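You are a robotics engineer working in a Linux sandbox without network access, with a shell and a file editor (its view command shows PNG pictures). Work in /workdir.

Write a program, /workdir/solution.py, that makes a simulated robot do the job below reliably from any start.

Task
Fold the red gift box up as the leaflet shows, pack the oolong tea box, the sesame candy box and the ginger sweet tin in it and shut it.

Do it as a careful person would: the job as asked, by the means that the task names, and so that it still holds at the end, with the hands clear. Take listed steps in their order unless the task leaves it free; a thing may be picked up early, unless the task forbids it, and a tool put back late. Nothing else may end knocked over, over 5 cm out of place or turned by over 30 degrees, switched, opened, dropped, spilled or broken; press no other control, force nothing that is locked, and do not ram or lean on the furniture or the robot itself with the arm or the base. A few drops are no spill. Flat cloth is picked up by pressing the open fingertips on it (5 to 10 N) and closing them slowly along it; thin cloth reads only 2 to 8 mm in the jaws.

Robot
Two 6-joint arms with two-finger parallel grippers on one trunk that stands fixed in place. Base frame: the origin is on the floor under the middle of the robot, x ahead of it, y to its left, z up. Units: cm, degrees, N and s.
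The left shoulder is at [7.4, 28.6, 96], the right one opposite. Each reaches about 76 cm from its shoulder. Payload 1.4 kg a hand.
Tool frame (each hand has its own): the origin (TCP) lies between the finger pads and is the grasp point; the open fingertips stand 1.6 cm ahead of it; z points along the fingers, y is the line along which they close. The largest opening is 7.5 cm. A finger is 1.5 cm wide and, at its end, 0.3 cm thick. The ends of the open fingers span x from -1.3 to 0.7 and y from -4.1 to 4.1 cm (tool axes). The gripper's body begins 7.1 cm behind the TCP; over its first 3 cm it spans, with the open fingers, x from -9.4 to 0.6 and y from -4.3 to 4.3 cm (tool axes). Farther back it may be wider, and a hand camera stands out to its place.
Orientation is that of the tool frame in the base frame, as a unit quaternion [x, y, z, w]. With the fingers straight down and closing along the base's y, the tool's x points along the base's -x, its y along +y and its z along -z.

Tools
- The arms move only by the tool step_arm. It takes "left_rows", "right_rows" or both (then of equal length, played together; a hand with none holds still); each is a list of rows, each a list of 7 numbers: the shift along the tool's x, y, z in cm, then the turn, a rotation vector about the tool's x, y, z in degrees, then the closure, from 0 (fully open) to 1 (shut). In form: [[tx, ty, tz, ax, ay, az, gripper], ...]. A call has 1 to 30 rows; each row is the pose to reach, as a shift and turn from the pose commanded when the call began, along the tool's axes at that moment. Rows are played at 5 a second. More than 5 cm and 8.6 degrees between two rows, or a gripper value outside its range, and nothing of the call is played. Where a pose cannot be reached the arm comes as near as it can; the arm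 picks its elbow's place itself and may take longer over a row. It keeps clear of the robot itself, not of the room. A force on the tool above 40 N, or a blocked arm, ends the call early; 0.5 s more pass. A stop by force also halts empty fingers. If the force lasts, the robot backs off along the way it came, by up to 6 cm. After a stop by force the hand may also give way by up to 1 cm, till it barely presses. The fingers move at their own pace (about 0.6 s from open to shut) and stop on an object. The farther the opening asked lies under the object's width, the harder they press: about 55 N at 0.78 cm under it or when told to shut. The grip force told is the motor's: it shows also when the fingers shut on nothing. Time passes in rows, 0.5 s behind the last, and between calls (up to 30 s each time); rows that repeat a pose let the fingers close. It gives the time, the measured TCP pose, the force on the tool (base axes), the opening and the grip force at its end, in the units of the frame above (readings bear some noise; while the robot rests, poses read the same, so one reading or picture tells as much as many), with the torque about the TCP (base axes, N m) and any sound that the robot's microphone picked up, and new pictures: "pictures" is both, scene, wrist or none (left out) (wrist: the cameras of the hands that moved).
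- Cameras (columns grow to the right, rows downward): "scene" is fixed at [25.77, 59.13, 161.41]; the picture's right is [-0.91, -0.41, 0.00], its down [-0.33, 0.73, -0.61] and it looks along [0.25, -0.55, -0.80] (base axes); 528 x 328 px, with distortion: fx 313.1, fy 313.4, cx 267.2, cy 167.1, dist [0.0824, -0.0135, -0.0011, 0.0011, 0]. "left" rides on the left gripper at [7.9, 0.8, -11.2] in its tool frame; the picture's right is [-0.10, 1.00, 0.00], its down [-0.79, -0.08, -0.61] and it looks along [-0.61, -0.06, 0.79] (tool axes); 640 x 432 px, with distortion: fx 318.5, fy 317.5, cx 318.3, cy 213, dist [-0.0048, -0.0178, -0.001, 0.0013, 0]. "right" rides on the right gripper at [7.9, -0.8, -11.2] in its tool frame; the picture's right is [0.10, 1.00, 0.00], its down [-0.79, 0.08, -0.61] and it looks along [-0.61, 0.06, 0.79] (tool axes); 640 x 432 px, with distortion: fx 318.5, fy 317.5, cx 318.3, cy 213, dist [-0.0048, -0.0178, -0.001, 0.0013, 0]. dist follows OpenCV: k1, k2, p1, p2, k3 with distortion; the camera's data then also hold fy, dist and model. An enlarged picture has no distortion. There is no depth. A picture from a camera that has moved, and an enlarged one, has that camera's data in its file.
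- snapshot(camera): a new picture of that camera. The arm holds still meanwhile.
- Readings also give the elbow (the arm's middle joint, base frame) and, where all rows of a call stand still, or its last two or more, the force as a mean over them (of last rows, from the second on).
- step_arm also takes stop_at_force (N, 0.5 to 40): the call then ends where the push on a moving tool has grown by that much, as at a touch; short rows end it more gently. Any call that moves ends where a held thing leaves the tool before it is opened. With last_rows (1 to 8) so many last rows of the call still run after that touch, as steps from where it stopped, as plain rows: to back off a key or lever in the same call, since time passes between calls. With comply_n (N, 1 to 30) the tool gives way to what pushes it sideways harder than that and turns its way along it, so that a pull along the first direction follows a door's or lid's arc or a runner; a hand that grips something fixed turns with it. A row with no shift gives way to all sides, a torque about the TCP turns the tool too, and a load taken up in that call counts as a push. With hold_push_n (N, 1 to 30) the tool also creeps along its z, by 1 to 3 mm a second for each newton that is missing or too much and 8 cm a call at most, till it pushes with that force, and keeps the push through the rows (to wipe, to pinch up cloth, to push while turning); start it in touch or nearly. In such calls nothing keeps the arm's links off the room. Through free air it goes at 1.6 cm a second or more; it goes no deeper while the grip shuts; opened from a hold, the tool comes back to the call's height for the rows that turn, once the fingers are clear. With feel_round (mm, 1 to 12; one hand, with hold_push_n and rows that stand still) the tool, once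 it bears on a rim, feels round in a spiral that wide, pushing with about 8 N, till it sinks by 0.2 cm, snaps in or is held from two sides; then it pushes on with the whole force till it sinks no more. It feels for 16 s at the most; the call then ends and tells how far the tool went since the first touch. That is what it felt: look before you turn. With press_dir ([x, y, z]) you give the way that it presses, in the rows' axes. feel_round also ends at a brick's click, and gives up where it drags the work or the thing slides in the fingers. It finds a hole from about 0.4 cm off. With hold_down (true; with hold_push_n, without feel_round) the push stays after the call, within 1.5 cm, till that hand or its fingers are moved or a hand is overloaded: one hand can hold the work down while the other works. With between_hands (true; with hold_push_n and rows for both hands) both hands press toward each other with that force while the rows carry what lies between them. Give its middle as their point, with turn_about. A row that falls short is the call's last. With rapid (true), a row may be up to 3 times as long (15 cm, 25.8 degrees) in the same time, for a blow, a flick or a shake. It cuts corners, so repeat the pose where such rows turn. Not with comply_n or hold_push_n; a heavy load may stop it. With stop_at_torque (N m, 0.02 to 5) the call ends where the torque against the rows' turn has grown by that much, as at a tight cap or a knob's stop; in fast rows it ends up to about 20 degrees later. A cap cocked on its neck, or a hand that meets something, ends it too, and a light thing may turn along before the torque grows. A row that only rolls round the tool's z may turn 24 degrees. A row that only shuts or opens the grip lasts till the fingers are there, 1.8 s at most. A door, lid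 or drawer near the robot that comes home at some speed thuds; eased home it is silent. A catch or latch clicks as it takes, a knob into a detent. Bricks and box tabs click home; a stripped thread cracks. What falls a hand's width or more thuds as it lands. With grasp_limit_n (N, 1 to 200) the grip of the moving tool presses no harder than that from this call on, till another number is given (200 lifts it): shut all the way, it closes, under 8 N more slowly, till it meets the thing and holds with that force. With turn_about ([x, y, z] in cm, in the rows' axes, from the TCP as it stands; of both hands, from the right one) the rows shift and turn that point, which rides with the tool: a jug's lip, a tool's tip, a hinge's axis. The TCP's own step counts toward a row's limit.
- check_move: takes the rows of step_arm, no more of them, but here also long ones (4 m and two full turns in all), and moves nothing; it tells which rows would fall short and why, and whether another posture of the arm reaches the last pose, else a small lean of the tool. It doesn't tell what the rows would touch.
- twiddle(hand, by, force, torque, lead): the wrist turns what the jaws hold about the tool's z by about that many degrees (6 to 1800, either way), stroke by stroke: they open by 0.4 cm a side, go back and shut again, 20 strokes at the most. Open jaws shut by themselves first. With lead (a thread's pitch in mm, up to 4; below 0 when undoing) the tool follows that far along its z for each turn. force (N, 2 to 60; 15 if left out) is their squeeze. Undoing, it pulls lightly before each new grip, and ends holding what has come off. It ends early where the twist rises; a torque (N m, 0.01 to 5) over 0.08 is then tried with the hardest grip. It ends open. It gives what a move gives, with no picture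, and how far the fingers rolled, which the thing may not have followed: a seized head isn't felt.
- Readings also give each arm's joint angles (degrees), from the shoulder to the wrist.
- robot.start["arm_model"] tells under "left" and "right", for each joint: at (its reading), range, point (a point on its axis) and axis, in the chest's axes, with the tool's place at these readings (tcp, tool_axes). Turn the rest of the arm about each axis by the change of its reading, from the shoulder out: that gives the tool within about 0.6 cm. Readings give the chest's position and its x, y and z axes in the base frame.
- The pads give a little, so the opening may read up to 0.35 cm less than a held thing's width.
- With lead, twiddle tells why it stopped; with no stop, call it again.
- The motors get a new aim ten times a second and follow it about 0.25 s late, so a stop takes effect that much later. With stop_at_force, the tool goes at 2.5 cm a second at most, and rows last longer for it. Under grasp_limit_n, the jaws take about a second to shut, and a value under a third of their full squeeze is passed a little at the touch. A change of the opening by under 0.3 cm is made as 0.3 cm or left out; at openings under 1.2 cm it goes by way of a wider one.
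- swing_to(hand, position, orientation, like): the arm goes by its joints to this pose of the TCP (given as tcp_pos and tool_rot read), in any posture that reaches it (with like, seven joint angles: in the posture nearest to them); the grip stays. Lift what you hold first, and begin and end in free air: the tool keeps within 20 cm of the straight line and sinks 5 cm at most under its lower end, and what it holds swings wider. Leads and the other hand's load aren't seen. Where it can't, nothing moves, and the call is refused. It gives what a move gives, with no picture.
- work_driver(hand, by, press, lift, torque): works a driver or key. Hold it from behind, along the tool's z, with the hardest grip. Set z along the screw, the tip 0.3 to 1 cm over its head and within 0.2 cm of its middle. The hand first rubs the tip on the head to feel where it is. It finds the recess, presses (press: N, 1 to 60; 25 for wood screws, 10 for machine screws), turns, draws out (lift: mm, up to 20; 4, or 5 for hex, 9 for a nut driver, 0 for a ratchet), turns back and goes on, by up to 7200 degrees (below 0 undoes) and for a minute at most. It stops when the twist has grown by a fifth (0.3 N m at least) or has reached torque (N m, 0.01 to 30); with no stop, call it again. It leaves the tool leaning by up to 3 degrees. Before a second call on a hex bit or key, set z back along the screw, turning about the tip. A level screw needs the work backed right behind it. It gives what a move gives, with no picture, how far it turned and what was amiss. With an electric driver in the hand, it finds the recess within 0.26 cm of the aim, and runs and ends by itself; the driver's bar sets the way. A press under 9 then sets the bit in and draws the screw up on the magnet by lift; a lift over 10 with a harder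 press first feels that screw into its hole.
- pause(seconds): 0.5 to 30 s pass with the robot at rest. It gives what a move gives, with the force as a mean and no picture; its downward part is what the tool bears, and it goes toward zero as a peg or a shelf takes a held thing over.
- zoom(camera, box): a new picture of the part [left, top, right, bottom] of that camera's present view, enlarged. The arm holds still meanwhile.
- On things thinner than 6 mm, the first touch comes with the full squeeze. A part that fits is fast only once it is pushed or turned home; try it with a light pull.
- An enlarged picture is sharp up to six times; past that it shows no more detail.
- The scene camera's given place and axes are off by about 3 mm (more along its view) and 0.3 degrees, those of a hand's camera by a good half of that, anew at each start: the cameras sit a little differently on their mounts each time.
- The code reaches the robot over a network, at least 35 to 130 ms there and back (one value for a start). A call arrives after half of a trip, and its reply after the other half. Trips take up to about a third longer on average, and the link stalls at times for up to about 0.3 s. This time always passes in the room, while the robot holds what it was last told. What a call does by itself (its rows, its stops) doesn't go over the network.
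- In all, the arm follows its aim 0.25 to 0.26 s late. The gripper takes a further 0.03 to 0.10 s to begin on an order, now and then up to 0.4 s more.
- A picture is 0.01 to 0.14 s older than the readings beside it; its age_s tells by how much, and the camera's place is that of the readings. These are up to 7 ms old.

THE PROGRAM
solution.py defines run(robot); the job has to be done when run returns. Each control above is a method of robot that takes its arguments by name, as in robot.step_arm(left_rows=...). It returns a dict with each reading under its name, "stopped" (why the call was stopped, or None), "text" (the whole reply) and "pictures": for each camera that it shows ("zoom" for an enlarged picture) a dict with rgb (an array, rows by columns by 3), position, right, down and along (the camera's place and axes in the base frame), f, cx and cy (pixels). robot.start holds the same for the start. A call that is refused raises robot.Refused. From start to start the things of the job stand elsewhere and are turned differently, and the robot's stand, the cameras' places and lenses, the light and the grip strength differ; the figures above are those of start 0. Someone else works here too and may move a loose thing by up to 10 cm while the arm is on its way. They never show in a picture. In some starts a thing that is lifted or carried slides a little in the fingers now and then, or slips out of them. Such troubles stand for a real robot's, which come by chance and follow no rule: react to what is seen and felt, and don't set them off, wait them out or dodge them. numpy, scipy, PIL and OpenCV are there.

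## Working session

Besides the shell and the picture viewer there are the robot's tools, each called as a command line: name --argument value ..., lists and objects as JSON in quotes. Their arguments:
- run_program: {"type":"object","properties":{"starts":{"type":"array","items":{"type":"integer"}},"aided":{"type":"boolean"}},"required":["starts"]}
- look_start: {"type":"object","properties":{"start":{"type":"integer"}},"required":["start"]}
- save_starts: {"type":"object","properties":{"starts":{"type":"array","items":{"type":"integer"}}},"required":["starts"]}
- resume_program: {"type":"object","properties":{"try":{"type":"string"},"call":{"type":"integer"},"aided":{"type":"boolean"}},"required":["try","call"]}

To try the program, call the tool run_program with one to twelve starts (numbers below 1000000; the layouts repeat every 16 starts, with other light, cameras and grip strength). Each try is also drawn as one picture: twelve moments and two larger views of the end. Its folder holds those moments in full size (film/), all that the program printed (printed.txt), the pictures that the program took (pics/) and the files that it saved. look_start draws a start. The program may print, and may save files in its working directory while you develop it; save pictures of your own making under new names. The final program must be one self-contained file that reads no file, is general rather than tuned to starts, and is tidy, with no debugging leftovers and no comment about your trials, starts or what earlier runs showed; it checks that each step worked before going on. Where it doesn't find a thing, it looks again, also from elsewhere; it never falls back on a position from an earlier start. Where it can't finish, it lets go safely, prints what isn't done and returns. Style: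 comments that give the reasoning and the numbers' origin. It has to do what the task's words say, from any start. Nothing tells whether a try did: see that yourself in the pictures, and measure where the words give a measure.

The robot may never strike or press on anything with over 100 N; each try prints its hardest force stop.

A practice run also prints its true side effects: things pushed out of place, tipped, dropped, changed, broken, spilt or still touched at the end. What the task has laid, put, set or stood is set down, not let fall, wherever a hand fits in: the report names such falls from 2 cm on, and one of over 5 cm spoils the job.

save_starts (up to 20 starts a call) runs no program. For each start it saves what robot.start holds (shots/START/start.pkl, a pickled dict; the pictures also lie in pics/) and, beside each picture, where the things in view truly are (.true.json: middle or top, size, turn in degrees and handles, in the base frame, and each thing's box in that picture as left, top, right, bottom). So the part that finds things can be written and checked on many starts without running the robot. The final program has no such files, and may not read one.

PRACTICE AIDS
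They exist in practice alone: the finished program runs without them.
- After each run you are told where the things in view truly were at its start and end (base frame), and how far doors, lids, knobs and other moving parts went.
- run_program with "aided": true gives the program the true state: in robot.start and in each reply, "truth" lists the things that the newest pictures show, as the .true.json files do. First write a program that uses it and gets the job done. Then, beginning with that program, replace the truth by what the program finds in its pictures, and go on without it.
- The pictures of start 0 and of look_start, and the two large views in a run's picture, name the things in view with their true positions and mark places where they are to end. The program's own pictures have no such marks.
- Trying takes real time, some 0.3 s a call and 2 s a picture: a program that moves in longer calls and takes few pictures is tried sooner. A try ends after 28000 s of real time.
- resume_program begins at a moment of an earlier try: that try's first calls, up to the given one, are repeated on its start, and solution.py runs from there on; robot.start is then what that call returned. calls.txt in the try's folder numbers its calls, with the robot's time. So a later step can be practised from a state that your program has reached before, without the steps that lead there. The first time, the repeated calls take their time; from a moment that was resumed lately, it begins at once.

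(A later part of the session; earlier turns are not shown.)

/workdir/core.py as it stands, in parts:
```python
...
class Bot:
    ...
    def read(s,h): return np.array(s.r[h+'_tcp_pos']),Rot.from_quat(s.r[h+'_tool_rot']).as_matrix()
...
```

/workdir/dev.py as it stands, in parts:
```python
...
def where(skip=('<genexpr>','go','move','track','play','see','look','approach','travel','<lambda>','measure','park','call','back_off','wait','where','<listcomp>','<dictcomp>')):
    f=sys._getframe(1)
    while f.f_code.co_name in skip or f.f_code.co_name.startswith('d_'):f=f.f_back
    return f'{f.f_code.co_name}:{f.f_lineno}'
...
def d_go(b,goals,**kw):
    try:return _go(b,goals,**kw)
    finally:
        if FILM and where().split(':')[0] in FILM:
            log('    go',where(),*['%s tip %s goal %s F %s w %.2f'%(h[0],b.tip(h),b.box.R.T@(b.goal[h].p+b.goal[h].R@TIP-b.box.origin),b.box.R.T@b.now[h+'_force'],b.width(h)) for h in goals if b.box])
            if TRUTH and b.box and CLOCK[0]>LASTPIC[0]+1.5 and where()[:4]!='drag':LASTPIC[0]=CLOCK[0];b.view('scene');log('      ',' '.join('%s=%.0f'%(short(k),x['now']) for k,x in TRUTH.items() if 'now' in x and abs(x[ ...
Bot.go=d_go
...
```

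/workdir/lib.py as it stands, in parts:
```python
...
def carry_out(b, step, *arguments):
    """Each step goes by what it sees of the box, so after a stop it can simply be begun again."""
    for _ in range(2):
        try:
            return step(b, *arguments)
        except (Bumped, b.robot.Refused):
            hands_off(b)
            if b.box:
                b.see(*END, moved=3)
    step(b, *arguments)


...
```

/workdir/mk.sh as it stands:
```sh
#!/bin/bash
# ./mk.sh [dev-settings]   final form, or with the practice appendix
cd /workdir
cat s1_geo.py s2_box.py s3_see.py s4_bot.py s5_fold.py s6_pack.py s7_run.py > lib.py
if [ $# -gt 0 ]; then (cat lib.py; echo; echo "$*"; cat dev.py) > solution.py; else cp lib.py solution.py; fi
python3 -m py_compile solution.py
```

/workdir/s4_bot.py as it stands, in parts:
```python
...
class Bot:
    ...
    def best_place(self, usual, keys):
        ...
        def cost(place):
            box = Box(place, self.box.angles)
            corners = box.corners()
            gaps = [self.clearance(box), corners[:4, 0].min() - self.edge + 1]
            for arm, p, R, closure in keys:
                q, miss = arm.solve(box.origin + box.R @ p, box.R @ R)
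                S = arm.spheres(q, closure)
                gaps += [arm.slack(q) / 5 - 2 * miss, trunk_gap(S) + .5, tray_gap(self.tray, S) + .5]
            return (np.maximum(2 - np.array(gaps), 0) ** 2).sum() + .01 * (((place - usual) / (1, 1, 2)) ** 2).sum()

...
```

```bash
cd /workdir; sed -i 's|((place - usual) / (1, 1, 2))|((place - usual) / (1, 1, 1.5))|' s4_bot.py; cat s6_pack.py
```

```text
# -------------------------------------------------------------------------------------- packing

PADS = vec(0, 0, .9)    # the middle of the pads' bearing on a low thing, in the tool frame
HOLD = 1.15             # its height over the thing's bottom, which leaves the tips 0.5 cm clear
PACK_PLACE = (40, 12, -122)


class Item:
    """A thing to pack: its size, and the spot in the box over which the hand lets it go.

    The three lie side by side, clear of where the wings and the tuck flap will come down. The
    fingers thicken upward, so near a wall the hand has to lean away from it by `lean`.
    """

    def __init__(self, name, colour, size, spot, lean):
        self.name, self.colour, self.size, self.spot, self.lean = name, colour, size, spot, lean
        self.round = size[0] == size[1]
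        self.place = None       # x, y, z of the middle of its bottom, and its heading

    def outline(self):
        if self.round:
            return self.size[0] / 2 * np.c_[cos(np.arange(0, 360, 15)), sin(np.arange(0, 360, 15))]
        return rectangle(*self.size[:2])

    def corners(self, place):
        flat = self.outline() @ rot_z(place[3])[:2, :2].T
        return np.vstack([np.c_[flat, np.full(len(flat), z)] for z in (0, self.size[2])]) + place[:3]


def items():
    return [Item('oolong tea box', 'green', (11.5, 4.6, 2.2), (-1.9, 2.7), 17),
            Item('sesame candy box', 'yellow', (10, 4.4, 1.8), (-2.8, -2.5), -17),
            Item('ginger sweet tin', 'orange', (5, 5, 1.8), (5.4, -1.7), -14)]


def patch(view, item):
    """The item's colour, with the print on it filled in; the tin's gold rim reads as yellow."""
    mask = cv2.morphologyEx(view.colour(item.colour), cv2.MORPH_OPEN, np.ones((2, 2), np.uint8))
    if item.round:
        mask = np.maximum(mask, view.colour('yellow') * cv2.dilate(mask, np.ones((15, 15), np.uint8)))
    mask = np.uint8(cv2.morphologyEx(mask, cv2.MORPH_CLOSE, np.ones((5, 5), np.uint8)))
    cv2.drawContours(mask, cv2.findContours(mask, cv2.RETR_EXTERNAL, cv2.CHAIN_APPROX_SIMPLE)[0], -1, 1, cv2.FILLED)
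    return np.float32(mask)


def search_item(b, item, views):
    """Look for the item's colour and shape all over the table."""
    seen = np.max([view.from_above(view.colour(item.colour), 2) for view in views], 0) * (MAP[..., 1] > -48)
    place, match = best_match(seen, -.3 * seen, [item.outline()], [0] if item.round else range(0, 180, 6))
    if match < .25:
        return False
    on_tray = (np.abs((place[:2] - b.tray[:2]) @ rot_z(b.tray[2])[:2, :2]) < (8, 12)).all()
    item.place = vec(*place[:2], TABLE + (.4 if on_tray else .15), place[2])
    return True


def fit_item(item, view):
    """Fit the item's outline to its patch of colour; tells whether the two agree."""
    camera, mask = view.camera(), patch(view, item)
    fingers = np.hypot(view.rg, view.gb) < .08
    evidence = np.where(mask > 0, 1, np.where(fingers, 0, -1)).astype(np.float32)

    def covered(place):
        hull = cv2.convexHull(np.int32(16 * project(camera, item.corners(place)).clip(-999, 1999)))
        return cv2.fillConvexPoly(np.zeros(mask.shape, np.uint8), hull, 1, shift=4)

    def cost(place):
        # Its size in the picture gives its distance only roughly, so the height is kept near its own.
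        return (-cv2.sumElems(cv2.copyTo(evidence, covered(place)))[0] / area
                + .004 * (place[2] - item.place[2]) ** 2)

    area = max(1, covered(item.place).sum())
    ray = item.place[:3] - camera['position']
    axes = [(1, 0, 0, 0), (0, 1, 0, 0)] + [(0, 0, 0, 10)] * (not item.round)
    place = descend(cost, item.place, axes, (3, 1.5, .7))
    place = descend(cost, place, axes + [(*ray / np.linalg.norm(ray), 0)], (.6, .3, .15, .07))
    if cost(place) > -.6:
        return False
    item.place = place
    return True


def over_item(item, heading, tilt, lean, height=0, width=6.6):
    """The right hand astride the item, its camera toward `heading` and its fingers tilted away."""
    heading += 0 if item.round else wrap(item.place[3] - heading, 180)
    R = rot_z(heading) @ rot_x(lean) @ aimed(180, tilt, 0)
    return Goal(item.place[:3] + (0, 0, HOLD + height) - R @ PADS, R, closure_for(width))


def into_box(b, item, tilt, spot, width):
    """The way down into the box: through its middle, then aside and leaning, until the item's
    lower edge touches the floor. Tilted, the hand's broad back clears the left wall."""
    low = 2 * HALF_CARD + HOLD * cos(item.lean) + item.size[1] / 2 * abs(sin(item.lean))
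    return [b.at((spot[0], y, z), rot_x(lean) @ aimed(180, tilt, 0), closure_for(width), PADS)
            for y, z, lean in ((-.8, 12, 4), (.2 * spot[1], 8, .2 * item.lean), (.6 * spot[1], 5.5, .6 * item.lean),
                               (spot[1], 4.2, item.lean), (spot[1], low, item.lean))]


def hand_gaps(b, goal, frames):
    """How well the right hand fits at a goal: its reach, and its room to the box, the trunk, the
    things on the table and the cabinet on the right."""
    q, miss = b.arm['right'].solve(goal.p, goal.R)
    S = b.arm['right'].spheres(q, goal.closure)
    return [b.arm['right'].slack(q) / 5 - 4 * miss, panel_gap(frames, S) + .5, trunk_gap(S) + .5,
            (S[20:, 2] - S[20:, 3]).min() - TABLE - 2.6, (S[:, 1] - S[:, 3] + 49 + 99 * (S[:, 0] < b.edge + 26)).min()]


def plan_grasp(b, item):
    """The heading, tilt and lean of the hand that suit both the tray and the box best."""
    frames = b.box.frames()

    def cost(goals):
        gaps = np.array([hand_gaps(b, goal, frames) for goal in goals]).min(0)
        return (np.maximum(2 - gaps, 0) ** 2).sum()

    headings = range(0, 360, 30) if item.round else (item.place[3], item.place[3] + 180)
    plans = []
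    for tilt in range(15, 41, 5):
        placing = cost(into_box(b, item, tilt, item.spot, item.size[1] + 1))
        plans += [(placing + .02 * abs(lean) + cost([over_item(item, heading, tilt, lean, z) for z in (0, 8)]), heading, tilt, lean)
                  for heading in headings for lean in (0, 10, -10)]
    return min(plans)[1:]


def find_item(b, item):
    """Search the scene and the right hand's view; failing that, look again from elsewhere."""
    for place in (None, (32, -30, 98), (36, -12, 104), (30, -42, 100)):
        if place:
            b.travel('right', Goal(place, DOWN, 0))
        if search_item(b, item, [b.view('scene'), b.view('right')]):
            return
    raise Stuck(f'the {item.name} is nowhere to be seen')


def pick(b, item):
    """Home in on the item with the hand's camera and lift it with a light grip; gives the tilt."""
    heading, tilt, lean = plan_grasp(b, item)

    def over(*how):
        return over_item(item, heading, tilt, lean, *how)

    b.travel('right', over(8))
    for height in (3.2, 3.2, 0):
        before = item.place.copy()
        if not fit_item(item, b.view('right')) or np.linalg.norm(item.place[:2] - before[:2]) > 4:
            item.place = None
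            return None
        b.track('right', over(max(height, 2.8)), speed=2)
    b.track('right', over(1), over(0), speed=1.2)
    b.move('right', *[over(0, 0)] * 8, grasp_limit_n=9)
    if abs(b.width('right') - item.size[1]) > .7:
        b.move('right', *[over(0)] * 3, over(8))
        return None
    p, R = over(0).p, over(0).R
    b.load['right'] = [(*R.T @ (corner - p), .3) for corner in item.corners(item.place)]
    b.move('right', over(1, 0), over(5, 0), speed=1.5)
    return tilt


def set_down(b, item, tilt):
    """Carry the item into the box, allowing for any slip in the fingers, and let it go."""
    def way(width, slip=np.zeros(3)):
        return [goal.shifted(-slip) for goal in into_box(b, item, tilt, item.spot, width)]

    b.approach('right', lambda: way(0)[0])
    p, R = b.pose('right')
    item.place = vec(*p + R @ PADS - (0, 0, HOLD), b.box.place[2])
    unslipped = item.place[:3].copy()
    fit_item(item, b.view('right'))
    if b.width('right') < 1:
        raise Dropped
    slip = b.box.R @ np.clip(b.box.R.T @ (item.place[:3] - unslipped), (-2, 0, -.8), (2, 0, 0))
    b.track('right', *way(0, slip)[1:], speed=1.5)
    b.load['right'] = []
    opened = way(item.size[1] + 1.1, slip)
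    b.move('right', *[opened[-1]] * 4)
    b.move('right', *opened[-2::-1], speed=1.5)
    b.relax('right')
    b.see('right')
    item.place = vec(*b.box.origin + b.box.R @ (*item.spot, 2 * HALF_CARD), b.box.place[2])


def astray(b, item):
    """How far the item's corners lie from where they are meant to."""
    corners = (item.corners(item.place) - b.box.origin) @ b.box.R
    half = np.abs(corners[:, :2] - item.spot).max(0)
    return (half - np.array(item.size[:2]) / 2).max()


def pack(b, item):
    """An item that slips out, or comes to lie in the others' room, is found and picked up again."""
    tilt = None
    for tolerance in (1.3, 1.3, 1.3, 1.6, 1.6, 2, 2, 3):
        try:
            if not b.load['right']:
                if item.place is None or not fit_item(item, b.view('right')):
                    find_item(b, item)
                if astray(b, item) < tolerance:
                    return
                tilt = pick(b, item)
            if b.load['right']:
                set_down(b, item, tilt)
        except (Dropped, Bumped):
            if abs(b.width('right') - item.size[1]) > .7 or not b.load['right']:
                b.load['right'], item.place = [], None
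            b.back_off('right')
    raise Stuck(f'the {item.name} cannot be brought into the box')


def make_ready(b):
    """Turn the box so that the right arm reaches into it along its length."""
    keys = [('right', into_box(b, item, 25, item.spot, 0)[i]) for item in items() for i in (0, -1)]
    hold(b, 'right', b.best_place(PACK_PLACE, keys + [('right', Grip.pose(b.box, 'right', True))]), wide=True)
    let_go(b)
    b.see('right')
```

```bash
cd /workdir; cat s3_see.py
```

```text
# -------------------------------------------------------------------------------------- seeing

def border_samples(step=.45):
    """Points along the panels' borders: panel, x, y and outward normal in the flat blank, and
    kind (0 crease, 1 cut edge, 2 edge of a slot)."""
    samples = []
    for i, (name, (_, point, axis, outline, cuts)) in enumerate(PANELS.items()):
        sides = list(zip(outline, outline[1:] + outline[:1]))
        if cuts is None:
            k = 1 if axis[0] else 0
            cut = [(a, b) for a, b in sides if not a[k] == b[k] == point[k]]
        else:
            cut = [side for line in cuts for side in zip(line, line[1:])]
        creases = [(a, b) for a, b in sides if (a, b) not in cut and np.hypot(*np.subtract(a, b)) > 3
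                   and not (a[1] == b[1] < -13 or abs(a[0] + b[0]) > 49)]
        slots = [side for s in SLOTS for side in zip(s, s[1:] + s[:1])] if name == 'floor' else []
        for kind, lines in enumerate((creases, cut, slots)):
            for a, b in lines:
                d = np.subtract(b, a)
                length = np.hypot(*d)
                count = max(1, int(length / step / (1 if kind else 2)))
                samples += [(i, *(a + d * (t + .5) / count), d[1] / length, -d[0] / length, kind) for t in range(count)]
    return np.array(samples)


def hung_on(name):
    return [name] + [x for child in HINGES if PANELS[child][0] == name for x in hung_on(child)]


SAMPLES = border_samples()
SAMPLE_PANEL, SAMPLE_KIND = SAMPLES[:, 0].astype(int), SAMPLES[:, 5]
TURNS_WITH = {name: np.isin(SAMPLE_PANEL, [NAMES.index(x) for x in hung_on(name)]) for name in HINGES}


def border_points(frames):
    """The samples' places in the card's middle, their outward normals and their panels' normals."""
    R = np.array([frames[name][0] for name in NAMES])[SAMPLE_PANEL]
    t = np.array([frames[name][1] for name in NAMES])[SAMPLE_PANEL]
    return (t + np.einsum('nij,nj->ni', R[:, :, :2], SAMPLES[:, 1:3]),
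            np.einsum('nij,nj->ni', R[:, :, :2], SAMPLES[:, 3:5]), R[:, :, 2])


def ray_hits(frames, eye, points):
    """For rays from the eye through the points (at 1): where each panel is met, else inf."""
    hits = np.full((len(NAMES), len(points)), np.inf)
    for i, name in enumerate(NAMES):
        R, t = frames[name]
        start, way = (eye - t) @ R, (points - eye) @ R
        s = -start[2] / np.where(np.abs(way[:, 2]) < 1e-9, 1e-9, way[:, 2])
        edges = np.roll(OUTLINE[name], -1, 0) - OUTLINE[name]
        inward = np.c_[-edges[:, 1], edges[:, 0]]
        inside = ((start[:2] + s[:, None] * way[:, :2]) @ inward.T >= (OUTLINE[name] * inward).sum(1)).all(1)
        hits[i] = np.where(inside & (s > 0), s, np.inf)
    return hits


def project(camera, points):
    d = points - camera['position']
    z = np.maximum(d @ camera['along'], .5)
    x, y = d @ camera['right'] / z, d @ camera['down'] / z
    if camera.get('dist') is not None:
        k1, k2, p1, p2, k3 = camera['dist']
        r2 = np.minimum(x * x + y * y, 2.5)
        k = 1 + r2 * (k1 + r2 * (k2 + r2 * k3))
        x, y = x * k + 2 * p1 * x * y + p2 * (r2 + 2 * x * x), y * k + p1 * (r2 + 2 * y * y) + 2 * p2 * x * y
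    return np.stack([camera['f'] * x + camera['cx'], (camera.get('fy') or camera['f']) * y + camera['cy']], -1)


def sample(image, u):
    return cv2.remap(image, np.float32(u[..., 0]), np.float32(u[..., 1]), cv2.INTER_LINEAR, borderValue=0)


MAP = np.dstack(np.meshgrid(np.arange(0., 91), np.arange(-60., 81), indexing='ij'))    # 1 cm cells


def map_pixels(camera, height=0):
    return project(camera, np.dstack([MAP, np.full(MAP.shape[:2], TABLE + height)]))


def white_balance(picture):
    """The gains that give the table's wood the colour it has in neutral light."""
    colours = sample(picture['rgb'], map_pixels(picture)[35:68, 15:110]).reshape(-1, 3) + 4.
    r, g, b = colours.T
    wood = colours[(r < 1.7 * g) & (g > 1.2 * b) & (g > 50)]
    return np.float32((159, 135, 100) / np.median(wood, 0)) if len(wood) > 50 else np.ones(3, np.float32)


class View:
    """A picture, its colour classes and the error of its camera's place (shift, turn about pivot).

    Classes go by the logarithms of red/green and green/blue, which shade leaves unchanged:
    wood reads (0.17, 0.3), the red card (0.9, 0.1) and the arms (0, 0).
    """

    def __init__(self, picture, gains, pivot=None, error=(0,) * 6, doubt=(1e-3, 1e-3)):
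        self.picture, self.hits = picture, 0
        self.pivot = np.array(picture['position'] if pivot is None else pivot, float)
        self.error, self.prior, self.doubt = np.array(error, float), np.array(error, float), np.repeat(doubt, 3)
        r, g, b = cv2.split((cv2.GaussianBlur(picture['rgb'].astype(np.float32), (0, 0), .6) + 4) * gains)
        self.rg, self.gb = np.log(r / g), np.log(g / b)
        self.red = np.float32((self.rg > .62) & (self.gb < .35 + .3 * (self.rg - .62)))
        self.pale = np.float32((self.rg < .5) & (self.gb > .16) & (g > 38))     # wood, or cut card
        self.wood = np.float32((np.abs(self.rg - .2) < .11) & (np.abs(self.gb - .36) < .13) & (g > 50))
        self.level = g - .42 * r        # about 0 on red card, however it is lit

    def colour(self, name):
        rg, gb = self.rg, self.gb
        return np.float32({'green': (rg < -.25) & (gb > .2), 'yellow': (gb > .8) & (rg > 0) & (rg < .48),
                           'orange': (gb > .7) & (rg > .52) & (rg < .95)}[name])

    def from_above(self, image, height=0):
        return sample(image, map_pixels(self.camera(), height))

    def camera(self):
        R = from_vector(self.error[3:])
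        axes = {k: R @ np.array(self.picture[k]) for k in ('right', 'down', 'along')}
        position = self.pivot + self.error[:3] + R @ (np.array(self.picture['position']) - self.pivot)
        return {**self.picture, **axes, 'position': position}


def best_match(inside, around, polygons, turns):
    """The place (x, y, heading) on the map at which the polygons cover most of `inside` and a
    2 cm rim round them most of `around`, and that sum for each square cm of the polygons."""
    best = (None, -np.inf)
    for turn in turns:
        shape = np.zeros((320, 320), np.uint8)      # drawn four times finer than the map
        for polygon in polygons:
            cv2.fillConvexPoly(shape, np.int32(4 * (polygon @ rot_z(turn)[1::-1, :2].T) + 162), 1)
        shape, wider = (cv2.resize(np.float32(image), (80, 80), interpolation=cv2.INTER_AREA)
                        for image in (shape, cv2.dilate(shape, np.ones((17, 17), np.uint8))))
        score = sum(cv2.filter2D(np.float32(image), -1, kernel, borderType=cv2.BORDER_CONSTANT)
                    for image, kernel in ((inside, shape), (around, wider - shape)))
        score = score[15:70] / shape.sum()          # beyond x = 70 stands the leaflet
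        i, j = np.unravel_index(score.argmax(), score.shape)
        if score[i, j] > best[1]:
            best = vec(*MAP[15 + i, j], turn), score[i, j]
    return best


def visible(frames, camera, shape):
    """The samples that should show as an edge of red: their numbers, places, pixels and normals."""
    middle, out, up = border_points(frames)
    eye = camera['position']
    up = up * np.sign(((eye - middle) * up).sum(1))[:, None]
    P = middle + HALF_CARD * up
    distance = np.linalg.norm(eye - P, axis=1)
    ray = (eye - P) / distance[:, None]
    u = project(camera, P)
    along = project(camera, P + .05 * np.cross(up, out)) - u
    n = np.c_[along[:, 1], -along[:, 0]] / (np.linalg.norm(along, axis=1)[:, None] + 1e-9)
    n *= np.sign(((project(camera, P + .05 * out) - u) * n).sum(1))[:, None]
    i = np.flatnonzero(((P - eye) @ camera['along'] > 4) & (u > 4).all(1) & (u < np.array(shape[1::-1]) - 5).all(1)
                       & ((ray * up).sum(1) > .13))
    pixel, across = distance[i] / camera['f'], n[i, :1] * camera['right'] + n[i, 1:] * camera['down']
    inside = ray_hits(frames, eye, P[i] - 2.5 * pixel[:, None] * across)
    inside[SAMPLE_PANEL[i], np.arange(len(i))] = np.inf
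    cut_face = 2 * HALF_CARD * np.abs((up[i] * across).sum(1)) * ((ray[i] * out[i]).sum(1) > 0)
    outside = ray_hits(frames, eye, P[i] + (cut_face + .1 + 2 * pixel)[:, None] * across).min(0)
    shows_cut = (SAMPLE_KIND[i] == 2) | (SAMPLE_KIND[i] == 1) & (cut_face > 1.5 * pixel)
    i = i[(inside.min(0) > 1) & (np.isinf(outside) | shows_cut & (outside > 1))]
    return i, P[i], u[i], n[i]


def find_edges(view, u, n, reach):
    """Along each normal, how many pixels away red card gives way to wood or to a pale cut edge."""
    s = np.arange(-reach - 3, reach + 3.01, .5)
    line = u[:, None] + n[:, None] * s[None, :, None]
    level, red, pale = (sample(image, line) for image in (view.level, view.red, view.pale))
    pale_beyond = np.maximum(np.maximum(pale[:, 12:], pale[:, 10:-2]), pale[:, 8:-4])
    rise = (level[:, 7:-5] - level[:, 5:-7]) * ((red[:, :-12] > .5) & (pale_beyond > .5))
    s = s[6:-6]
    best = ((.9 * np.minimum(rise, 25) + .1 * rise) * (1 - .5 * np.abs(s) / reach)).argmax(1)
    weight = np.maximum(rise, 0) ** 2 * (np.abs(s - s[best, None]) <= 1.01)
    return (weight * s).sum(1) / (weight.sum(1) + 1e-9), rise[np.arange(len(u)), best] > 5


def refine(box, views, hinges, moved, reaches, prior=None):
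    """Fit the cameras' errors, the box's place and the hinges (name: doubt) to the edges found."""
    def state(b):
        return np.r_[b.place, [b.angles[name] for name in hinges]]

    prior, count = state(prior or box), 3 + len(hinges)
    doubt = np.r_[moved, moved, 3 * moved, list(hinges.values()), np.concatenate([v.doubt for v in views])]
    for reach in reaches:
        frames, rows, offsets = box.frames(), [], []
        for m, view in enumerate(views):
            camera = view.camera()
            i, P, u, n = visible(frames, camera, view.red.shape)
            view.hits = 0
            if not len(i):
                continue
            off, found = find_edges(view, u, n, reach)
            i, P, n, off = i[found], P[found], n[found], off[found]
            view.hits = int((np.abs(off) < 1.5).sum())
            d = P - camera['position']
            z = d @ camera['along']
            across = n[:, :1] * camera['right'] + n[:, 1:] * camera['down']
            slope = camera['f'] / z[:, None] * (across - ((across * d).sum(1) / z)[:, None] * camera['along'])
            J = np.zeros((len(i), len(doubt)))
            J[:, :2], J[:, 2] = slope[:, :2], np.radians(np.cross(P - box.origin, slope)[:, 2])
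            for j, name in enumerate(hinges):
                parent, point, axis = PANELS[name][:3]
                R, t = frames[parent]
                J[:, 3 + j] = np.radians(np.cross(P - t - R @ vec(*point, 0), slope) @ (R @ axis)) * TURNS_WITH[name][i]
            turning = np.radians(np.cross(P - view.pivot - view.error[:3], slope))
            J[:, count + 6 * m:count + 6 * m + 6] = -np.c_[slope, turning]
            # An edge is good to 1.5 pixels and the model to 1.5 mm; creases are less sharp.
            weight = np.where(SAMPLE_KIND[i] > 0, 1, .5) / np.hypot(1.5, .15 * camera['f'] / z)
            rows.append(J * weight[:, None])
            offsets.append(off * weight)
        if not rows:
            return
        J, off = np.vstack(rows), np.concatenate(offsets)
        strayed = np.r_[state(box) - prior, np.concatenate([v.error - v.prior for v in views])]
        step = np.zeros(len(doubt))
        for scale in (reach / 4, reach / 7, reach / 10):
            trust = 1 / (1 + ((off - J @ step) / max(scale, .4)) ** 2)
            step = np.linalg.solve(J.T @ (J * trust[:, None]) + np.diag(doubt ** -2.),
                                   J.T @ (trust * off) - strayed / doubt ** 2)
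        box.place += step[:3]
        for name, change in zip(hinges, step[3:]):
            box.angles[name] += change
        for view, change in zip(views, step[count:].reshape(-1, 6)):
            view.error += change


def register(box, view):
    refine(box.copy(), [view], {}, 1e-3, (36, 24, 16, 10, 6, 4, 3, 3))


def follow(box, views, hinges, moved):
    refine(box, views, hinges, moved, (24, 16, 10, 6, 4, 3, 3))
```

```bash
cd /workdir; python3 - <<'E'
d=open('dev.py').read()
d=d.replace("        if FILM and where().split(':')[0] in FILM:\n","        if b.box:\n")
d=d.replace("            if TRUTH and b.box and CLOCK[0]>LASTPIC[0]+1.5 and where()[:4]!='drag':","            if TRUTH and FILM and where().split(':')[0] in FILM and CLOCK[0]>LASTPIC[0]+1.5:")
open('dev.py','w').write(d)
E
./mk.sh "MODE='truth';FILM=('roll_side','bend_lid_back','push_back_wall','click_side','close_lid','twist_tuck')"
```

```text
(no output)
```

run_program --starts '[0,1,3,4,6,7,9,11,12,13,14,15]' --aided true

```text
start 0: the program ran to its end; ended at 439 s after 405 calls; force stops 0; side effects: none; picture: runs/076_start0/film.png
truly, at the start (base frame, cm): red gift box middle [48.0, 7.3, 74.1], turned -5.0 degrees; oolong tea box middle [54.4, -26.2, 75.5], turned 125.0 degrees; red gift box inside top [48.1, 7.7, 74.3], turned -5.0 degrees; sesame candy box middle [48.2, -30.6, 75.3], turned 125.0 degrees; ginger sweet tin middle [41.9, -35.1, 75.3], turned 125.0 degrees; red gift box left inner wall middle [27.0, 9.4, 74.1], turned to 0.0 degrees (shut 90.0, open 0.0); red gift box left wall top middle [30.6, 9.0, 74.1], turned to 0.0 degrees (shut 90.0, open 0.0); red gift box left outer wall middle [34.4, 8.7, 74.1], turned to 0.0 degrees (shut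 90.0, open 0.0); red gift box left front ear middle [34.3, -1.1, 74.1], turned to -0.0 degrees (shut 90.0, open 0.0); red gift box left back ear middle [36.2, 18.2, 74.1], turned to 0.0 degrees (shut 90.0, open 0.0); red gift box front wall middle [47.1, -2.4, 74.1], turned to 0.0 degrees (shut 90.0, open 0.0); red gift box left lid wing middle [38.2, 27.9, 74.1], turned to 0.0 degrees (shut 90.0, open 0.0); red gift box back wall middle [49.0, 17.1, 74.1], turned to -0.0 degrees (shut 90.0, open 0.0); gift tray middle [48.2, -30.6, 74.7], turned 125.0 degrees; red gift box lid middle [49.9, 26.7, 74.1], turned to 0.0 degrees (shut 90.0, open 0.0); red gift box right front ear middle [59.9, -3.5, 74.1], turned to -0.0 degrees (shut 90.0, open 0.0)
truly, at the end (base frame, cm): red gift box middle [49.9, 6.7, 74.2], turned -7.0 degrees; oolong tea box middle [54.4, -26.2, 75.5], turned 125.0 degrees; red gift box inside top [50.0, 7.1, 74.3], turned -7.0 degrees; sesame candy box middle [48.2, -30.6, 75.3], turned 125.0 degrees; ginger sweet tin middle [41.9, -35.1, 75.3], turned 125.0 degrees; red gift box left lid wing middle [40.1, 23.0, 84.0], turned to 0.0 degrees (shut 90.0, open 0.0); red gift box tuck flap middle [52.4, 26.7, 91.6], turned to 4.9 degrees (shut 90.0, open 0.0); gift tray middle [48.2, -30.6, 74.7], turned 125.0 degrees; red gift box lid middle [51.8, 21.5, 84.0], turned to 9.8 degrees (shut 90.0, open 0.0); red gift box left back ear middle [38.2, 16.9, 76.4], turned to 0.0 degrees (shut 90.0, open 0.0); red gift box back wall middle [51.0, 15.5, 76.5], turned to 44.2 degrees (shut 90.0, open 0.0); red gift box left front ear middle [36.3, 1.5, 77.4], turned to -1.1 degrees (shut 90.0, open 0.0); red gift box left inner wall middle [28.9, 9.3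, 74.2], turned to 0.1 degrees (shut 90.0, open 0.0); red gift box left wall top middle [32.6, 8.8, 74.2], turned to 0.1 degrees (shut 90.0, open 0.0); red gift box left outer wall middle [36.3, 8.4, 74.2], turned to -0.0 degrees (shut 90.0, open 0.0); red gift box right lid wing middle [63.5, 20.1, 84.0], turned to 0.0 degrees (shut 90.0, open 0.0)
truly, parts that move: red gift box left inner wall turns from 90 (shut) to 0 (open) degrees: 0 at the start, 0 to 0.1 on the way, 0.1 at the end; red gift box left wall top turns from 90 (shut) to 0 (open) degrees: 0 at the start, 0 to 0.1 on the way, 0.1 at the end; red gift box left outer wall turns from 90 (shut) to 0 (open) degrees: 0 at the start, -0.6 to 2 on the way, -0 at the end; red gift box left front ear turns from 90 (shut) to 0 (open) degrees: -0 at the start, -12.9 to -0 on the way, -1.1 at the end; red gift box left back ear turns from 90 (shut) to 0 (open) degrees: 0 at the start, 0 to 0 on the way, 0 at the end; red gift box front wall turns from 90 (shut) to 0 (open) degrees: 0 at the start, 0 to 141.2 on the way, 83.4 at the end; red gift box left lid wing turns from 90 (shut) to 0 (open) degrees: 0 at the start, 0 to 0 on the way, 0 at the end; red gift box back wall turns from 90 (shut) to 0 (open) degrees: -0 at the start, -0 to 87.2 on the way, 44.2 at the end
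Giving up: the back wall does not stay up. Not done: raise the back wall; fold the ears in on the right; lock the side wall on the right; fold the ears in on the left; lock the side wall on the left; fold the lid's tuck flap; set the box ready for packing; pack the oolong tea box; pack the sesame candy box; pack the ginger sweet tin; fold the lid's left wing; fold the lid's right wing; shut the lid.

start 1: the program ran to its end; ended at 179 s after 155 calls; force stops 0; side effects: none; picture: runs/076_start1/film.png
truly, at the start (base frame, cm): red gift box middle [33.3, 17.7, 74.1], turned -101.0 degrees; oolong tea box middle [49.1, -23.4, 75.5], turned 18.0 degrees; red gift box inside top [33.6, 17.6, 74.3], turned -101.0 degrees; sesame candy box middle [46.8, -16.1, 75.3], turned 18.0 degrees; ginger sweet tin middle [44.4, -8.7, 75.3], turned 18.0 degrees; red gift box front wall middle [23.7, 19.6, 74.1], turned to 0.0 degrees (shut 90.0, open 0.0); red gift box right outer wall middle [30.6, 4.2, 74.1], turned to 0.0 degrees (shut 90.0, open 0.0); red gift box right front ear middle [21.3, 6.9, 74.1], turned to -0.0 degrees (shut 90.0, open 0.0); red gift box back wall middle [42.9, 15.8, 74.1], turned to -0.0 degrees (shut 90.0, open 0.0); red gift box right wall top middle [29.9, 0.5, 74.1], turned to 0.0 degrees (shut 90.0, open 0.0); red gift box right back ear middle [40.3, 3.2, 74.1], turned to 0.0 degrees (shut 90.0, open 0.0); red gift box left outer wall middle [35.9, 31.2, 74.1], turned to 0.0 degrees (shut 90.0, open 0.0); red gift box left front ear middle [26.3, 32.2, 74.1], turned to -0.0 degrees (shut 90.0, open 0.0); red gift box right inner wall middle [29.2, -3.1, 74.1], turned to 0.0 degrees (shut 90.0, open 0.0);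 red gift box left back ear middle [45.2, 28.4, 74.1], turned to 0.0 degrees (shut 90.0, open 0.0); red gift box left wall top middle [36.6, 34.8, 74.1], turned to 0.0 degrees (shut 90.0, open 0.0)
truly, at the end (base frame, cm): red gift box middle [30.2, 17.8, 74.2], turned -81.0 degrees; oolong tea box middle [49.1, -23.4, 75.5], turned 18.0 degrees; red gift box inside top [30.6, 17.9, 74.3], turned -81.0 degrees; sesame candy box middle [46.8, -16.1, 75.3], turned 18.0 degrees; ginger sweet tin middle [44.4, -8.7, 75.3], turned 18.0 degrees; red gift box left inner wall middle [27.1, 38.8, 74.2], turned to 0.0 degrees (shut 90.0, open 0.0); red gift box left wall top middle [27.6, 35.1, 74.2], turned to -0.0 degrees (shut 90.0, open 0.0); red gift box left outer wall middle [28.2, 31.4, 74.2], turned to 0.0 degrees (shut 90.0, open 0.0); red gift box left back ear middle [37.9, 32.0, 74.2], turned to 0.0 degrees (shut 90.0, open 0.0); red gift box left front ear middle [18.7, 29.1, 74.2], turned to 0.0 degrees (shut 90.0, open 0.0); red gift box left lid wing middle [47.8, 32.4, 74.2], turned to 0.0 degrees (shut 90.0, open 0.0); gift tray middle [46.8, -16.1, 74.7], turned 18.0 degrees; red gift box back wall middle [39.9, 19.3, 74.2], turned to -0.0 degrees (shut 90.0, open 0.0); red gift box lid middle [49.5, 20.8, 74.1], turned to 0.0 degrees (shut 90.0, open 0.0); red gift box front wall middle [20.6, 16.4, 74.2], turned to -0.0 degrees (shut 90.0, open 0.0); red gift box right inner wall middle [33.4, -3.1, 74.1], turned to 0.0 degrees (shut 90.0, open 0.0)
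truly, parts that move: red gift box front wall turns from 90 (shut) to 0 (open) degrees: 0 at the start, 0 to 0 on the way, -0 at the end; red gift box right outer wall turns from 90 (shut) to 0 (open) degrees: 0 at the start, 0 to 0 on the way, -0 at the end; red gift box right front ear turns from 90 (shut) to 0 (open) degrees: -0 at the start, -0 to -0 on the way, -0 at the end; red gift box back wall turns from 90 (shut) to 0 (open) degrees: -0 at the start, -0 to -0 on the way, -0 at the end; red gift box right wall top turns from 90 (shut) to 0 (open) degrees: 0 at the start, 0 to 0 on the way, 0 at the end; red gift box right back ear turns from 90 (shut) to 0 (open) degrees: 0 at the start, 0 to 0 on the way, 0 at the end; red gift box left outer wall turns from 90 (shut) to 0 (open) degrees: 0 at the start, 0 to 0 on the way, 0 at the end; red gift box left front ear turns from 90 (shut) to 0 (open) degrees: -0 at the start, -0 to -0 on the way, 0 at the end
Giving up: the blank does not follow the fingers. Not done: lay the blank out; raise the front wall; raise the back wall; fold the ears in on the right; lock the side wall on the right; fold the ears in on the left; lock the side wall on the left; fold the lid's tuck flap; set the box ready for packing; pack the oolong tea box; pack the sesame candy box; pack the ginger sweet tin; fold the lid's left wing; fold the lid's right wing; shut the lid.

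start 3: the program ran to its end; ended at 432 s after 394 calls; force stops 0; side effects: none; picture: runs/076_start3/film.png
truly, at the start (base frame, cm): red gift box middle [49.9, 13.1, 74.1], turned 10.0 degrees; oolong tea box middle [56.5, -9.6, 75.5], turned 102.0 degrees; red gift box inside top [49.8, 13.5, 74.3], turned 10.0 degrees; sesame candy box middle [49.0, -11.1, 75.3], turned 102.0 degrees; ginger sweet tin middle [41.4, -12.7, 75.3], turned 102.0 degrees; red gift box left inner wall middle [29.1, 9.3, 74.1], turned to 0.0 degrees (shut 90.0, open 0.0); red gift box left wall top middle [32.7, 10.0, 74.1], turned to 0.0 degrees (shut 90.0, open 0.0); red gift box left back ear middle [35.5, 20.3, 74.1], turned to 0.0 degrees (shut 90.0, open 0.0); red gift box left outer wall middle [36.4, 10.7, 74.1], turned to 0.0 degrees (shut 90.0, open 0.0); red gift box left lid wing middle [34.8, 30.2, 74.1], turned to 0.0 degrees (shut 90.0, open 0.0); red gift box left front ear middle [38.9, 1.3, 74.1], turned to -0.0 degrees (shut 90.0, open 0.0); red gift box back wall middle [48.1, 22.8, 74.1], turned to -0.0 degrees (shut 90.0, open 0.0); red gift box lid middle [46.4, 32.2, 74.1], turned to 0.0 degrees (shut 90.0, open 0.0); red gift box front wall middle [51.6, 3.5, 74.1], turned to 0.0 degrees (shut 90.0, open 0.0); red gift box tuck flap middle [44.8, 41.4, 74.1], turned to -0.0 degrees (shut 90.0, open 0.0); gift tray middle [49.0, -11.1, 74.7], turned 102.0 degrees
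truly, at the end (base frame, cm): red gift box middle [47.8, 13.6, 74.2], turned -3.0 degrees; oolong tea box middle [56.5, -9.6, 75.5], turned 102.0 degrees; red gift box inside top [47.9, 14.0, 74.3], turned -3.0 degrees; sesame candy box middle [49.0, -11.1, 75.3], turned 102.0 degrees; ginger sweet tin middle [41.4, -12.7, 75.3], turned 102.0 degrees; red gift box left lid wing middle [36.9, 28.9, 84.3], turned to 0.0 degrees (shut 90.0, open 0.0); red gift box tuck flap middle [48.8, 33.2, 92.0], turned to 4.1 degrees (shut 90.0, open 0.0); red gift box lid middle [48.6, 28.2, 84.2], turned to 9.7 degrees (shut 90.0, open 0.0); red gift box left back ear middle [35.4, 22.9, 76.5], turned to 0.0 degrees (shut 90.0, open 0.0); red gift box back wall middle [48.3, 22.3, 76.6], turned to 46.0 degrees (shut 90.0, open 0.0); gift tray middle [49.0, -11.1, 74.7], turned 102.0 degrees; red gift box left wall top middle [30.4, 14.5, 74.2], turned to 0.0 degrees (shut 90.0, open 0.0); red gift box left inner wall middle [26.7, 14.7, 74.2], turned to 0.0 degrees (shut 90.0, open 0.0); red gift box left outer wall middle [34.1, 14.3, 74.1], turned to -0.0 degrees (shut 90.0, open 0.0); red gift box right lid wing middle [60.3, 27.7, 84.3], turned to 0.0 degrees (shut 90.0, open 0.0); red gift box left front ear middle [34.6, 7.4, 77.4], turned to -1.1 degrees (shut 90.0, open 0.0)
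truly, parts that move: red gift box left inner wall turns from 90 (shut) to 0 (open) degrees: 0 at the start, 0 to 0 on the way, 0 at the end; red gift box left wall top turns from 90 (shut) to 0 (open) degrees: 0 at the start, 0 to 0.1 on the way, 0 at the end; red gift box left back ear turns from 90 (shut) to 0 (open) degrees: 0 at the start, 0 to 0 on the way, 0 at the end; red gift box left outer wall turns from 90 (shut) to 0 (open) degrees: 0 at the start, -0.8 to 1.2 on the way, -0 at the end; red gift box left lid wing turns from 90 (shut) to 0 (open) degrees: 0 at the start, 0 to 0 on the way, 0 at the end; red gift box left front ear turns from 90 (shut) to 0 (open) degrees: -0 at the start, -9.2 to 0.1 on the way, -1.1 at the end; red gift box back wall turns from 90 (shut) to 0 (open) degrees: -0 at the start, -0 to 90.2 on the way, 46 at the end; red gift box lid turns from 90 (shut) to 0 (open) degrees: 0 at the start, 0 to 26.9 on the way, 9.7 at the end
Giving up: the back wall does not stay up. Not done: raise the back wall; fold the ears in on the right; lock the side wall on the right; fold the ears in on the left; lock the side wall on the left; fold the lid's tuck flap; set the box ready for packing; pack the oolong tea box; pack the sesame candy box; pack the ginger sweet tin; fold the lid's left wing; fold the lid's right wing; shut the lid.

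start 4: the program ran to its end; ended at 161 s after 155 calls; force stops 0; side effects: none; picture: runs/076_start4/film.png
truly, at the start (base frame, cm): red gift box middle [36.2, 15.2, 74.1], turned -87.0 degrees; oolong tea box middle [56.4, -20.7, 75.5], turned 97.0 degrees; red gift box inside top [36.6, 15.2, 74.3], turned -87.0 degrees; sesame candy box middle [48.9, -21.7, 75.3], turned 97.0 degrees; ginger sweet tin middle [41.2, -22.7, 75.3], turned 97.0 degrees; red gift box front wall middle [26.4, 14.6, 74.1], turned to 0.0 degrees (shut 90.0, open 0.0); red gift box right front ear middle [27.2, 1.8, 74.1], turned to -0.0 degrees (shut 90.0, open 0.0); red gift box right outer wall middle [36.9, 1.4, 74.1], turned to 0.0 degrees (shut 90.0, open 0.0); red gift box left front ear middle [25.8, 27.5, 74.1], turned to -0.0 degrees (shut 90.0, open 0.0); red gift box back wall middle [46.0, 15.7, 74.1], turned to -0.0 degrees (shut 90.0, open 0.0); red gift box left outer wall middle [35.5, 28.9, 74.1], turned to 0.0 degrees (shut 90.0, open 0.0); red gift box right wall top middle [37.1, -2.3, 74.1], turned to 0.0 degrees (shut 90.0, open 0.0); red gift box right back ear middle [46.5, 2.8, 74.1], turned to 0.0 degrees (shut 90.0, open 0.0); red gift box left wall top middle [35.3, 32.6, 74.1], turned to 0.0 degrees (shut 90.0, open 0.0); red gift box right inner wall middle [37.3, -6.0, 74.1], turned to 0.0 degrees (shut 90.0, open 0.0); red gift box left back ear middle [45.2, 28.5, 74.1], turned to 0.0 degrees (shut 90.0, open 0.0)
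truly, at the end (base frame, cm): red gift box middle [37.8, 14.4, 74.2], turned -10.0 degrees; oolong tea box middle [56.4, -20.7, 75.5], turned 97.0 degrees; red gift box inside top [37.9, 14.8, 74.3], turned -10.0 degrees; sesame candy box middle [48.9, -21.7, 75.3], turned 97.0 degrees; ginger sweet tin middle [41.2, -22.7, 75.3], turned 97.0 degrees; red gift box left lid wing middle [29.5, 35.7, 74.2], turned to 1.2 degrees (shut 90.0, open 0.0); red gift box lid middle [41.1, 33.6, 74.1], turned to 0.0 degrees (shut 90.0, open 0.0); red gift box left back ear middle [26.8, 26.1, 74.2], turned to 0.0 degrees (shut 90.0, open 0.0); red gift box tuck flap middle [42.7, 42.7, 74.2], turned to 0.0 degrees (shut 90.0, open 0.0); red gift box back wall middle [39.5, 24.1, 74.2], turned to 0.0 degrees (shut 90.0, open 0.0); gift tray middle [48.9, -21.7, 74.7], turned 97.0 degrees; red gift box left outer wall middle [24.3, 16.7, 74.2], turned to -0.0 degrees (shut 90.0, open 0.0); red gift box right lid wing middle [52.7, 31.7, 74.2], turned to 0.0 degrees (shut 90.0, open 0.0); red gift box left wall top middle [20.6, 17.4, 74.2], turned to -0.0 degrees (shut 90.0, open 0.0); red gift box left inner wall middle [17.0, 18.0, 74.2], turned to 0.0 degrees (shut 90.0, open 0.0); red gift box right back ear middle [52.1, 21.8, 74.2], turned to 0.0 degrees (shut 90.0, open 0.0)
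truly, parts that move: red gift box front wall turns from 90 (shut) to 0 (open) degrees: 0 at the start, -0.1 to 0 on the way, -0 at the end; red gift box right front ear turns from 90 (shut) to 0 (open) degrees: -0 at the start, -0 to 0.1 on the way, -0 at the end; red gift box right outer wall turns from 90 (shut) to 0 (open) degrees: 0 at the start, 0 to 0 on the way, 0 at the end; red gift box left front ear turns from 90 (shut) to 0 (open) degrees: -0 at the start, -0 to -0 on the way, 0 at the end; red gift box back wall turns from 90 (shut) to 0 (open) degrees: -0 at the start, -0 to -0 on the way, 0 at the end; red gift box left outer wall turns from 90 (shut) to 0 (open) degrees: 0 at the start, 0 to 0 on the way, -0 at the end; red gift box right wall top turns from 90 (shut) to 0 (open) degrees: 0 at the start, -0.1 to 0 on the way, -0.1 at the end; red gift box right back ear turns from 90 (shut) to 0 (open) degrees: 0 at the start, 0 to 0 on the way, 0 at the end
Giving up: the blank does not follow the fingers. Not done: lay the blank out; raise the front wall; raise the back wall; fold the ears in on the right; lock the side wall on the right; fold the ears in on the left; lock the side wall on the left; fold the lid's tuck flap; set the box ready for packing; pack the oolong tea box; pack the sesame candy box; pack the ginger sweet tin; fold the lid's left wing; fold the lid's right wing; shut the lid.

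start 6: the program ran to its end; ended at 750 s after 582 calls; force stops 0; side effects: none; picture: runs/076_start6/film.png
truly, at the start (base frame, cm): red gift box middle [37.0, 29.0, 74.1], turned -52.0 degrees; oolong tea box middle [58.6, -10.9, 75.5], turned 132.0 degrees; red gift box inside top [37.3, 29.2, 74.3], turned -52.0 degrees; sesame candy box middle [52.9, -16.0, 75.3], turned 132.0 degrees; ginger sweet tin middle [47.1, -21.2, 75.3], turned 132.0 degrees; red gift box right front ear middle [37.4, 12.9, 74.1], turned to -0.0 degrees (shut 90.0, open 0.0); red gift box front wall middle [29.3, 22.9, 74.1], turned to 0.0 degrees (shut 90.0, open 0.0); red gift box right outer wall middle [45.5, 18.2, 74.1], turned to 0.0 degrees (shut 90.0, open 0.0); red gift box right wall top middle [47.8, 15.3, 74.1], turned to 0.0 degrees (shut 90.0, open 0.0); red gift box left front ear middle [21.4, 33.1, 74.1], turned to -0.0 degrees (shut 90.0, open 0.0); red gift box right inner wall middle [50.1, 12.4, 74.1], turned to 0.0 degrees (shut 90.0, open 0.0); red gift box right back ear middle [52.5, 24.9, 74.1], turned to 0.0 degrees (shut 90.0, open 0.0); red gift box left outer wall middle [28.4, 39.8, 74.1], turned to 0.0 degrees (shut 90.0, open 0.0); red gift box back wall middle [44.7, 35.1, 74.1], turned to -0.0 degrees (shut 90.0, open 0.0); red gift box left wall top middle [26.1, 42.7, 74.1], turned to 0.0 degrees (shut 90.0, open 0.0); red gift box left back ear middle [36.6, 45.1, 74.1], turned to 0.0 degrees (shut 90.0, open 0.0)
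truly, at the end (base frame, cm): red gift box middle [44.1, 23.2, 74.1], turned -84.0 degrees; oolong tea box middle [58.6, -10.9, 75.5], turned 132.0 degrees; red gift box inside top [44.5, 23.2, 74.3], turned -84.0 degrees; sesame candy box middle [52.9, -16.0, 75.3], turned 132.0 degrees; ginger sweet tin middle [47.1, -21.2, 75.3], turned 132.0 degrees; red gift box left front ear middle [35.8, 35.2, 77.4], turned to -9.1 degrees (shut 90.0, open 0.0); red gift box left lid wing middle [51.4, 35.8, 87.0], turned to 0.0 degrees (shut 90.0, open 0.0); red gift box left wall top middle [42.3, 40.6, 74.2], turned to 0.3 degrees (shut 90.0, open 0.0); red gift box left outer wall middle [42.7, 36.9, 74.2], turned to 0.6 degrees (shut 90.0, open 0.0); red gift box left inner wall middle [41.9, 44.2, 74.3], turned to 0.0 degrees (shut 90.0, open 0.0); red gift box front wall middle [37.6, 22.5, 77.5], turned to 86.7 degrees (shut 90.0, open 0.0); red gift box left back ear middle [50.7, 36.5, 77.3], turned to -27.5 degrees (shut 90.0, open 0.0); red gift box lid middle [52.6, 24.1, 86.9], turned to -13.2 degrees (shut 90.0, open 0.0); red gift box tuck flap middle [55.0, 24.3, 95.9], turned to 5.3 degrees (shut 90.0, open 0.0); red gift box back wall middle [50.7, 23.9, 77.6], turned to 86.7 degrees (shut 90.0, open 0.0); red gift box right front ear middle [41.5, 13.0, 77.6], turned to 93.7 degrees (shut 90.0, open 0.0)
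truly, parts that move: red gift box right front ear turns from 90 (shut) to 0 (open) degrees: -0 at the start, -23.5 to 156.4 on the way, 93.7 at the end; red gift box front wall turns from 90 (shut) to 0 (open) degrees: 0 at the start, 0 to 144.9 on the way, 86.7 at the end; red gift box right outer wall turns from 90 (shut) to 0 (open) degrees: 0 at the start, 0 to 11.4 on the way, 0.1 at the end; red gift box right wall top turns from 90 (shut) to 0 (open) degrees: 0 at the start, -0.7 to 14.6 on the way, -0.7 at the end; red gift box left front ear turns from 90 (shut) to 0 (open) degrees: -0 at the start, -23.5 to -0 on the way, -9.1 at the end; red gift box right inner wall turns from 90 (shut) to 0 (open) degrees: 0 at the start, 0 to 90.5 on the way, 39.8 at the end; red gift box right back ear turns from 90 (shut) to 0 (open) degrees: 0 at the start, -56.7 to 152.2 on the way, 91 at the end; red gift box left outer wall turns from 90 (shut) to 0 (open) degrees: 0 at the start, -0.6 to 2 on the way, 0.6 at the end
Giving up: the tabs of the right wall do not click in. Not done: lock the side wall on the right; fold the ears in on the left; lock the side wall on the left; fold the lid's tuck flap; set the box ready for packing; pack the oolong tea box; pack the sesame candy box; pack the ginger sweet tin; fold the lid's left wing; fold the lid's right wing; shut the lid.

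start 7: the program ran to its end; ended at 94 s after 70 calls; force stops 1, the hardest at 40 N; side effects: none; picture: runs/076_start7/film.png
truly, at the start (base frame, cm): red gift box middle [42.9, 9.0, 74.1], turned -133.0 degrees; oolong tea box middle [44.4, -20.3, 75.5], turned 133.0 degrees; red gift box inside top [43.1, 8.8, 74.3], turned -133.0 degrees; sesame candy box middle [38.8, -25.5, 75.3], turned 133.0 degrees; ginger sweet tin middle [33.2, -30.9, 75.3], turned 133.0 degrees; red gift box right front ear middle [27.0, 6.2, 74.1], turned to -0.0 degrees (shut 90.0, open 0.0); gift tray middle [38.8, -25.5, 74.7], turned 133.0 degrees; red gift box front wall middle [35.7, 15.7, 74.1], turned to 0.0 degrees (shut 90.0, open 0.0); red gift box right outer wall middle [33.5, -1.0, 74.1], turned to 0.0 degrees (shut 90.0, open 0.0); red gift box right wall top middle [30.9, -3.8, 74.1], turned to 0.0 degrees (shut 90.0, open 0.0); red gift box right inner wall middle [28.4, -6.4, 74.1], turned to 0.0 degrees (shut 90.0, open 0.0); red gift box right back ear middle [41.1, -7.0, 74.1], turned to 0.0 degrees (shut 90.0, open 0.0); red gift box back wall middle [50.0, 2.3, 74.1], turned to -0.0 degrees (shut 90.0, open 0.0); red gift box right lid wing middle [49.1, -12.9, 74.1], turned to 0.0 degrees (shut 90.0, open 0.0); red gift box left front ear middle [44.6, 25.0, 74.1], turned to -0.0 degrees (shut 90.0, open 0.0); red gift box left outer wall middle [52.2, 19.1, 74.1], turned to 0.0 degrees (shut 90.0, open 0.0)
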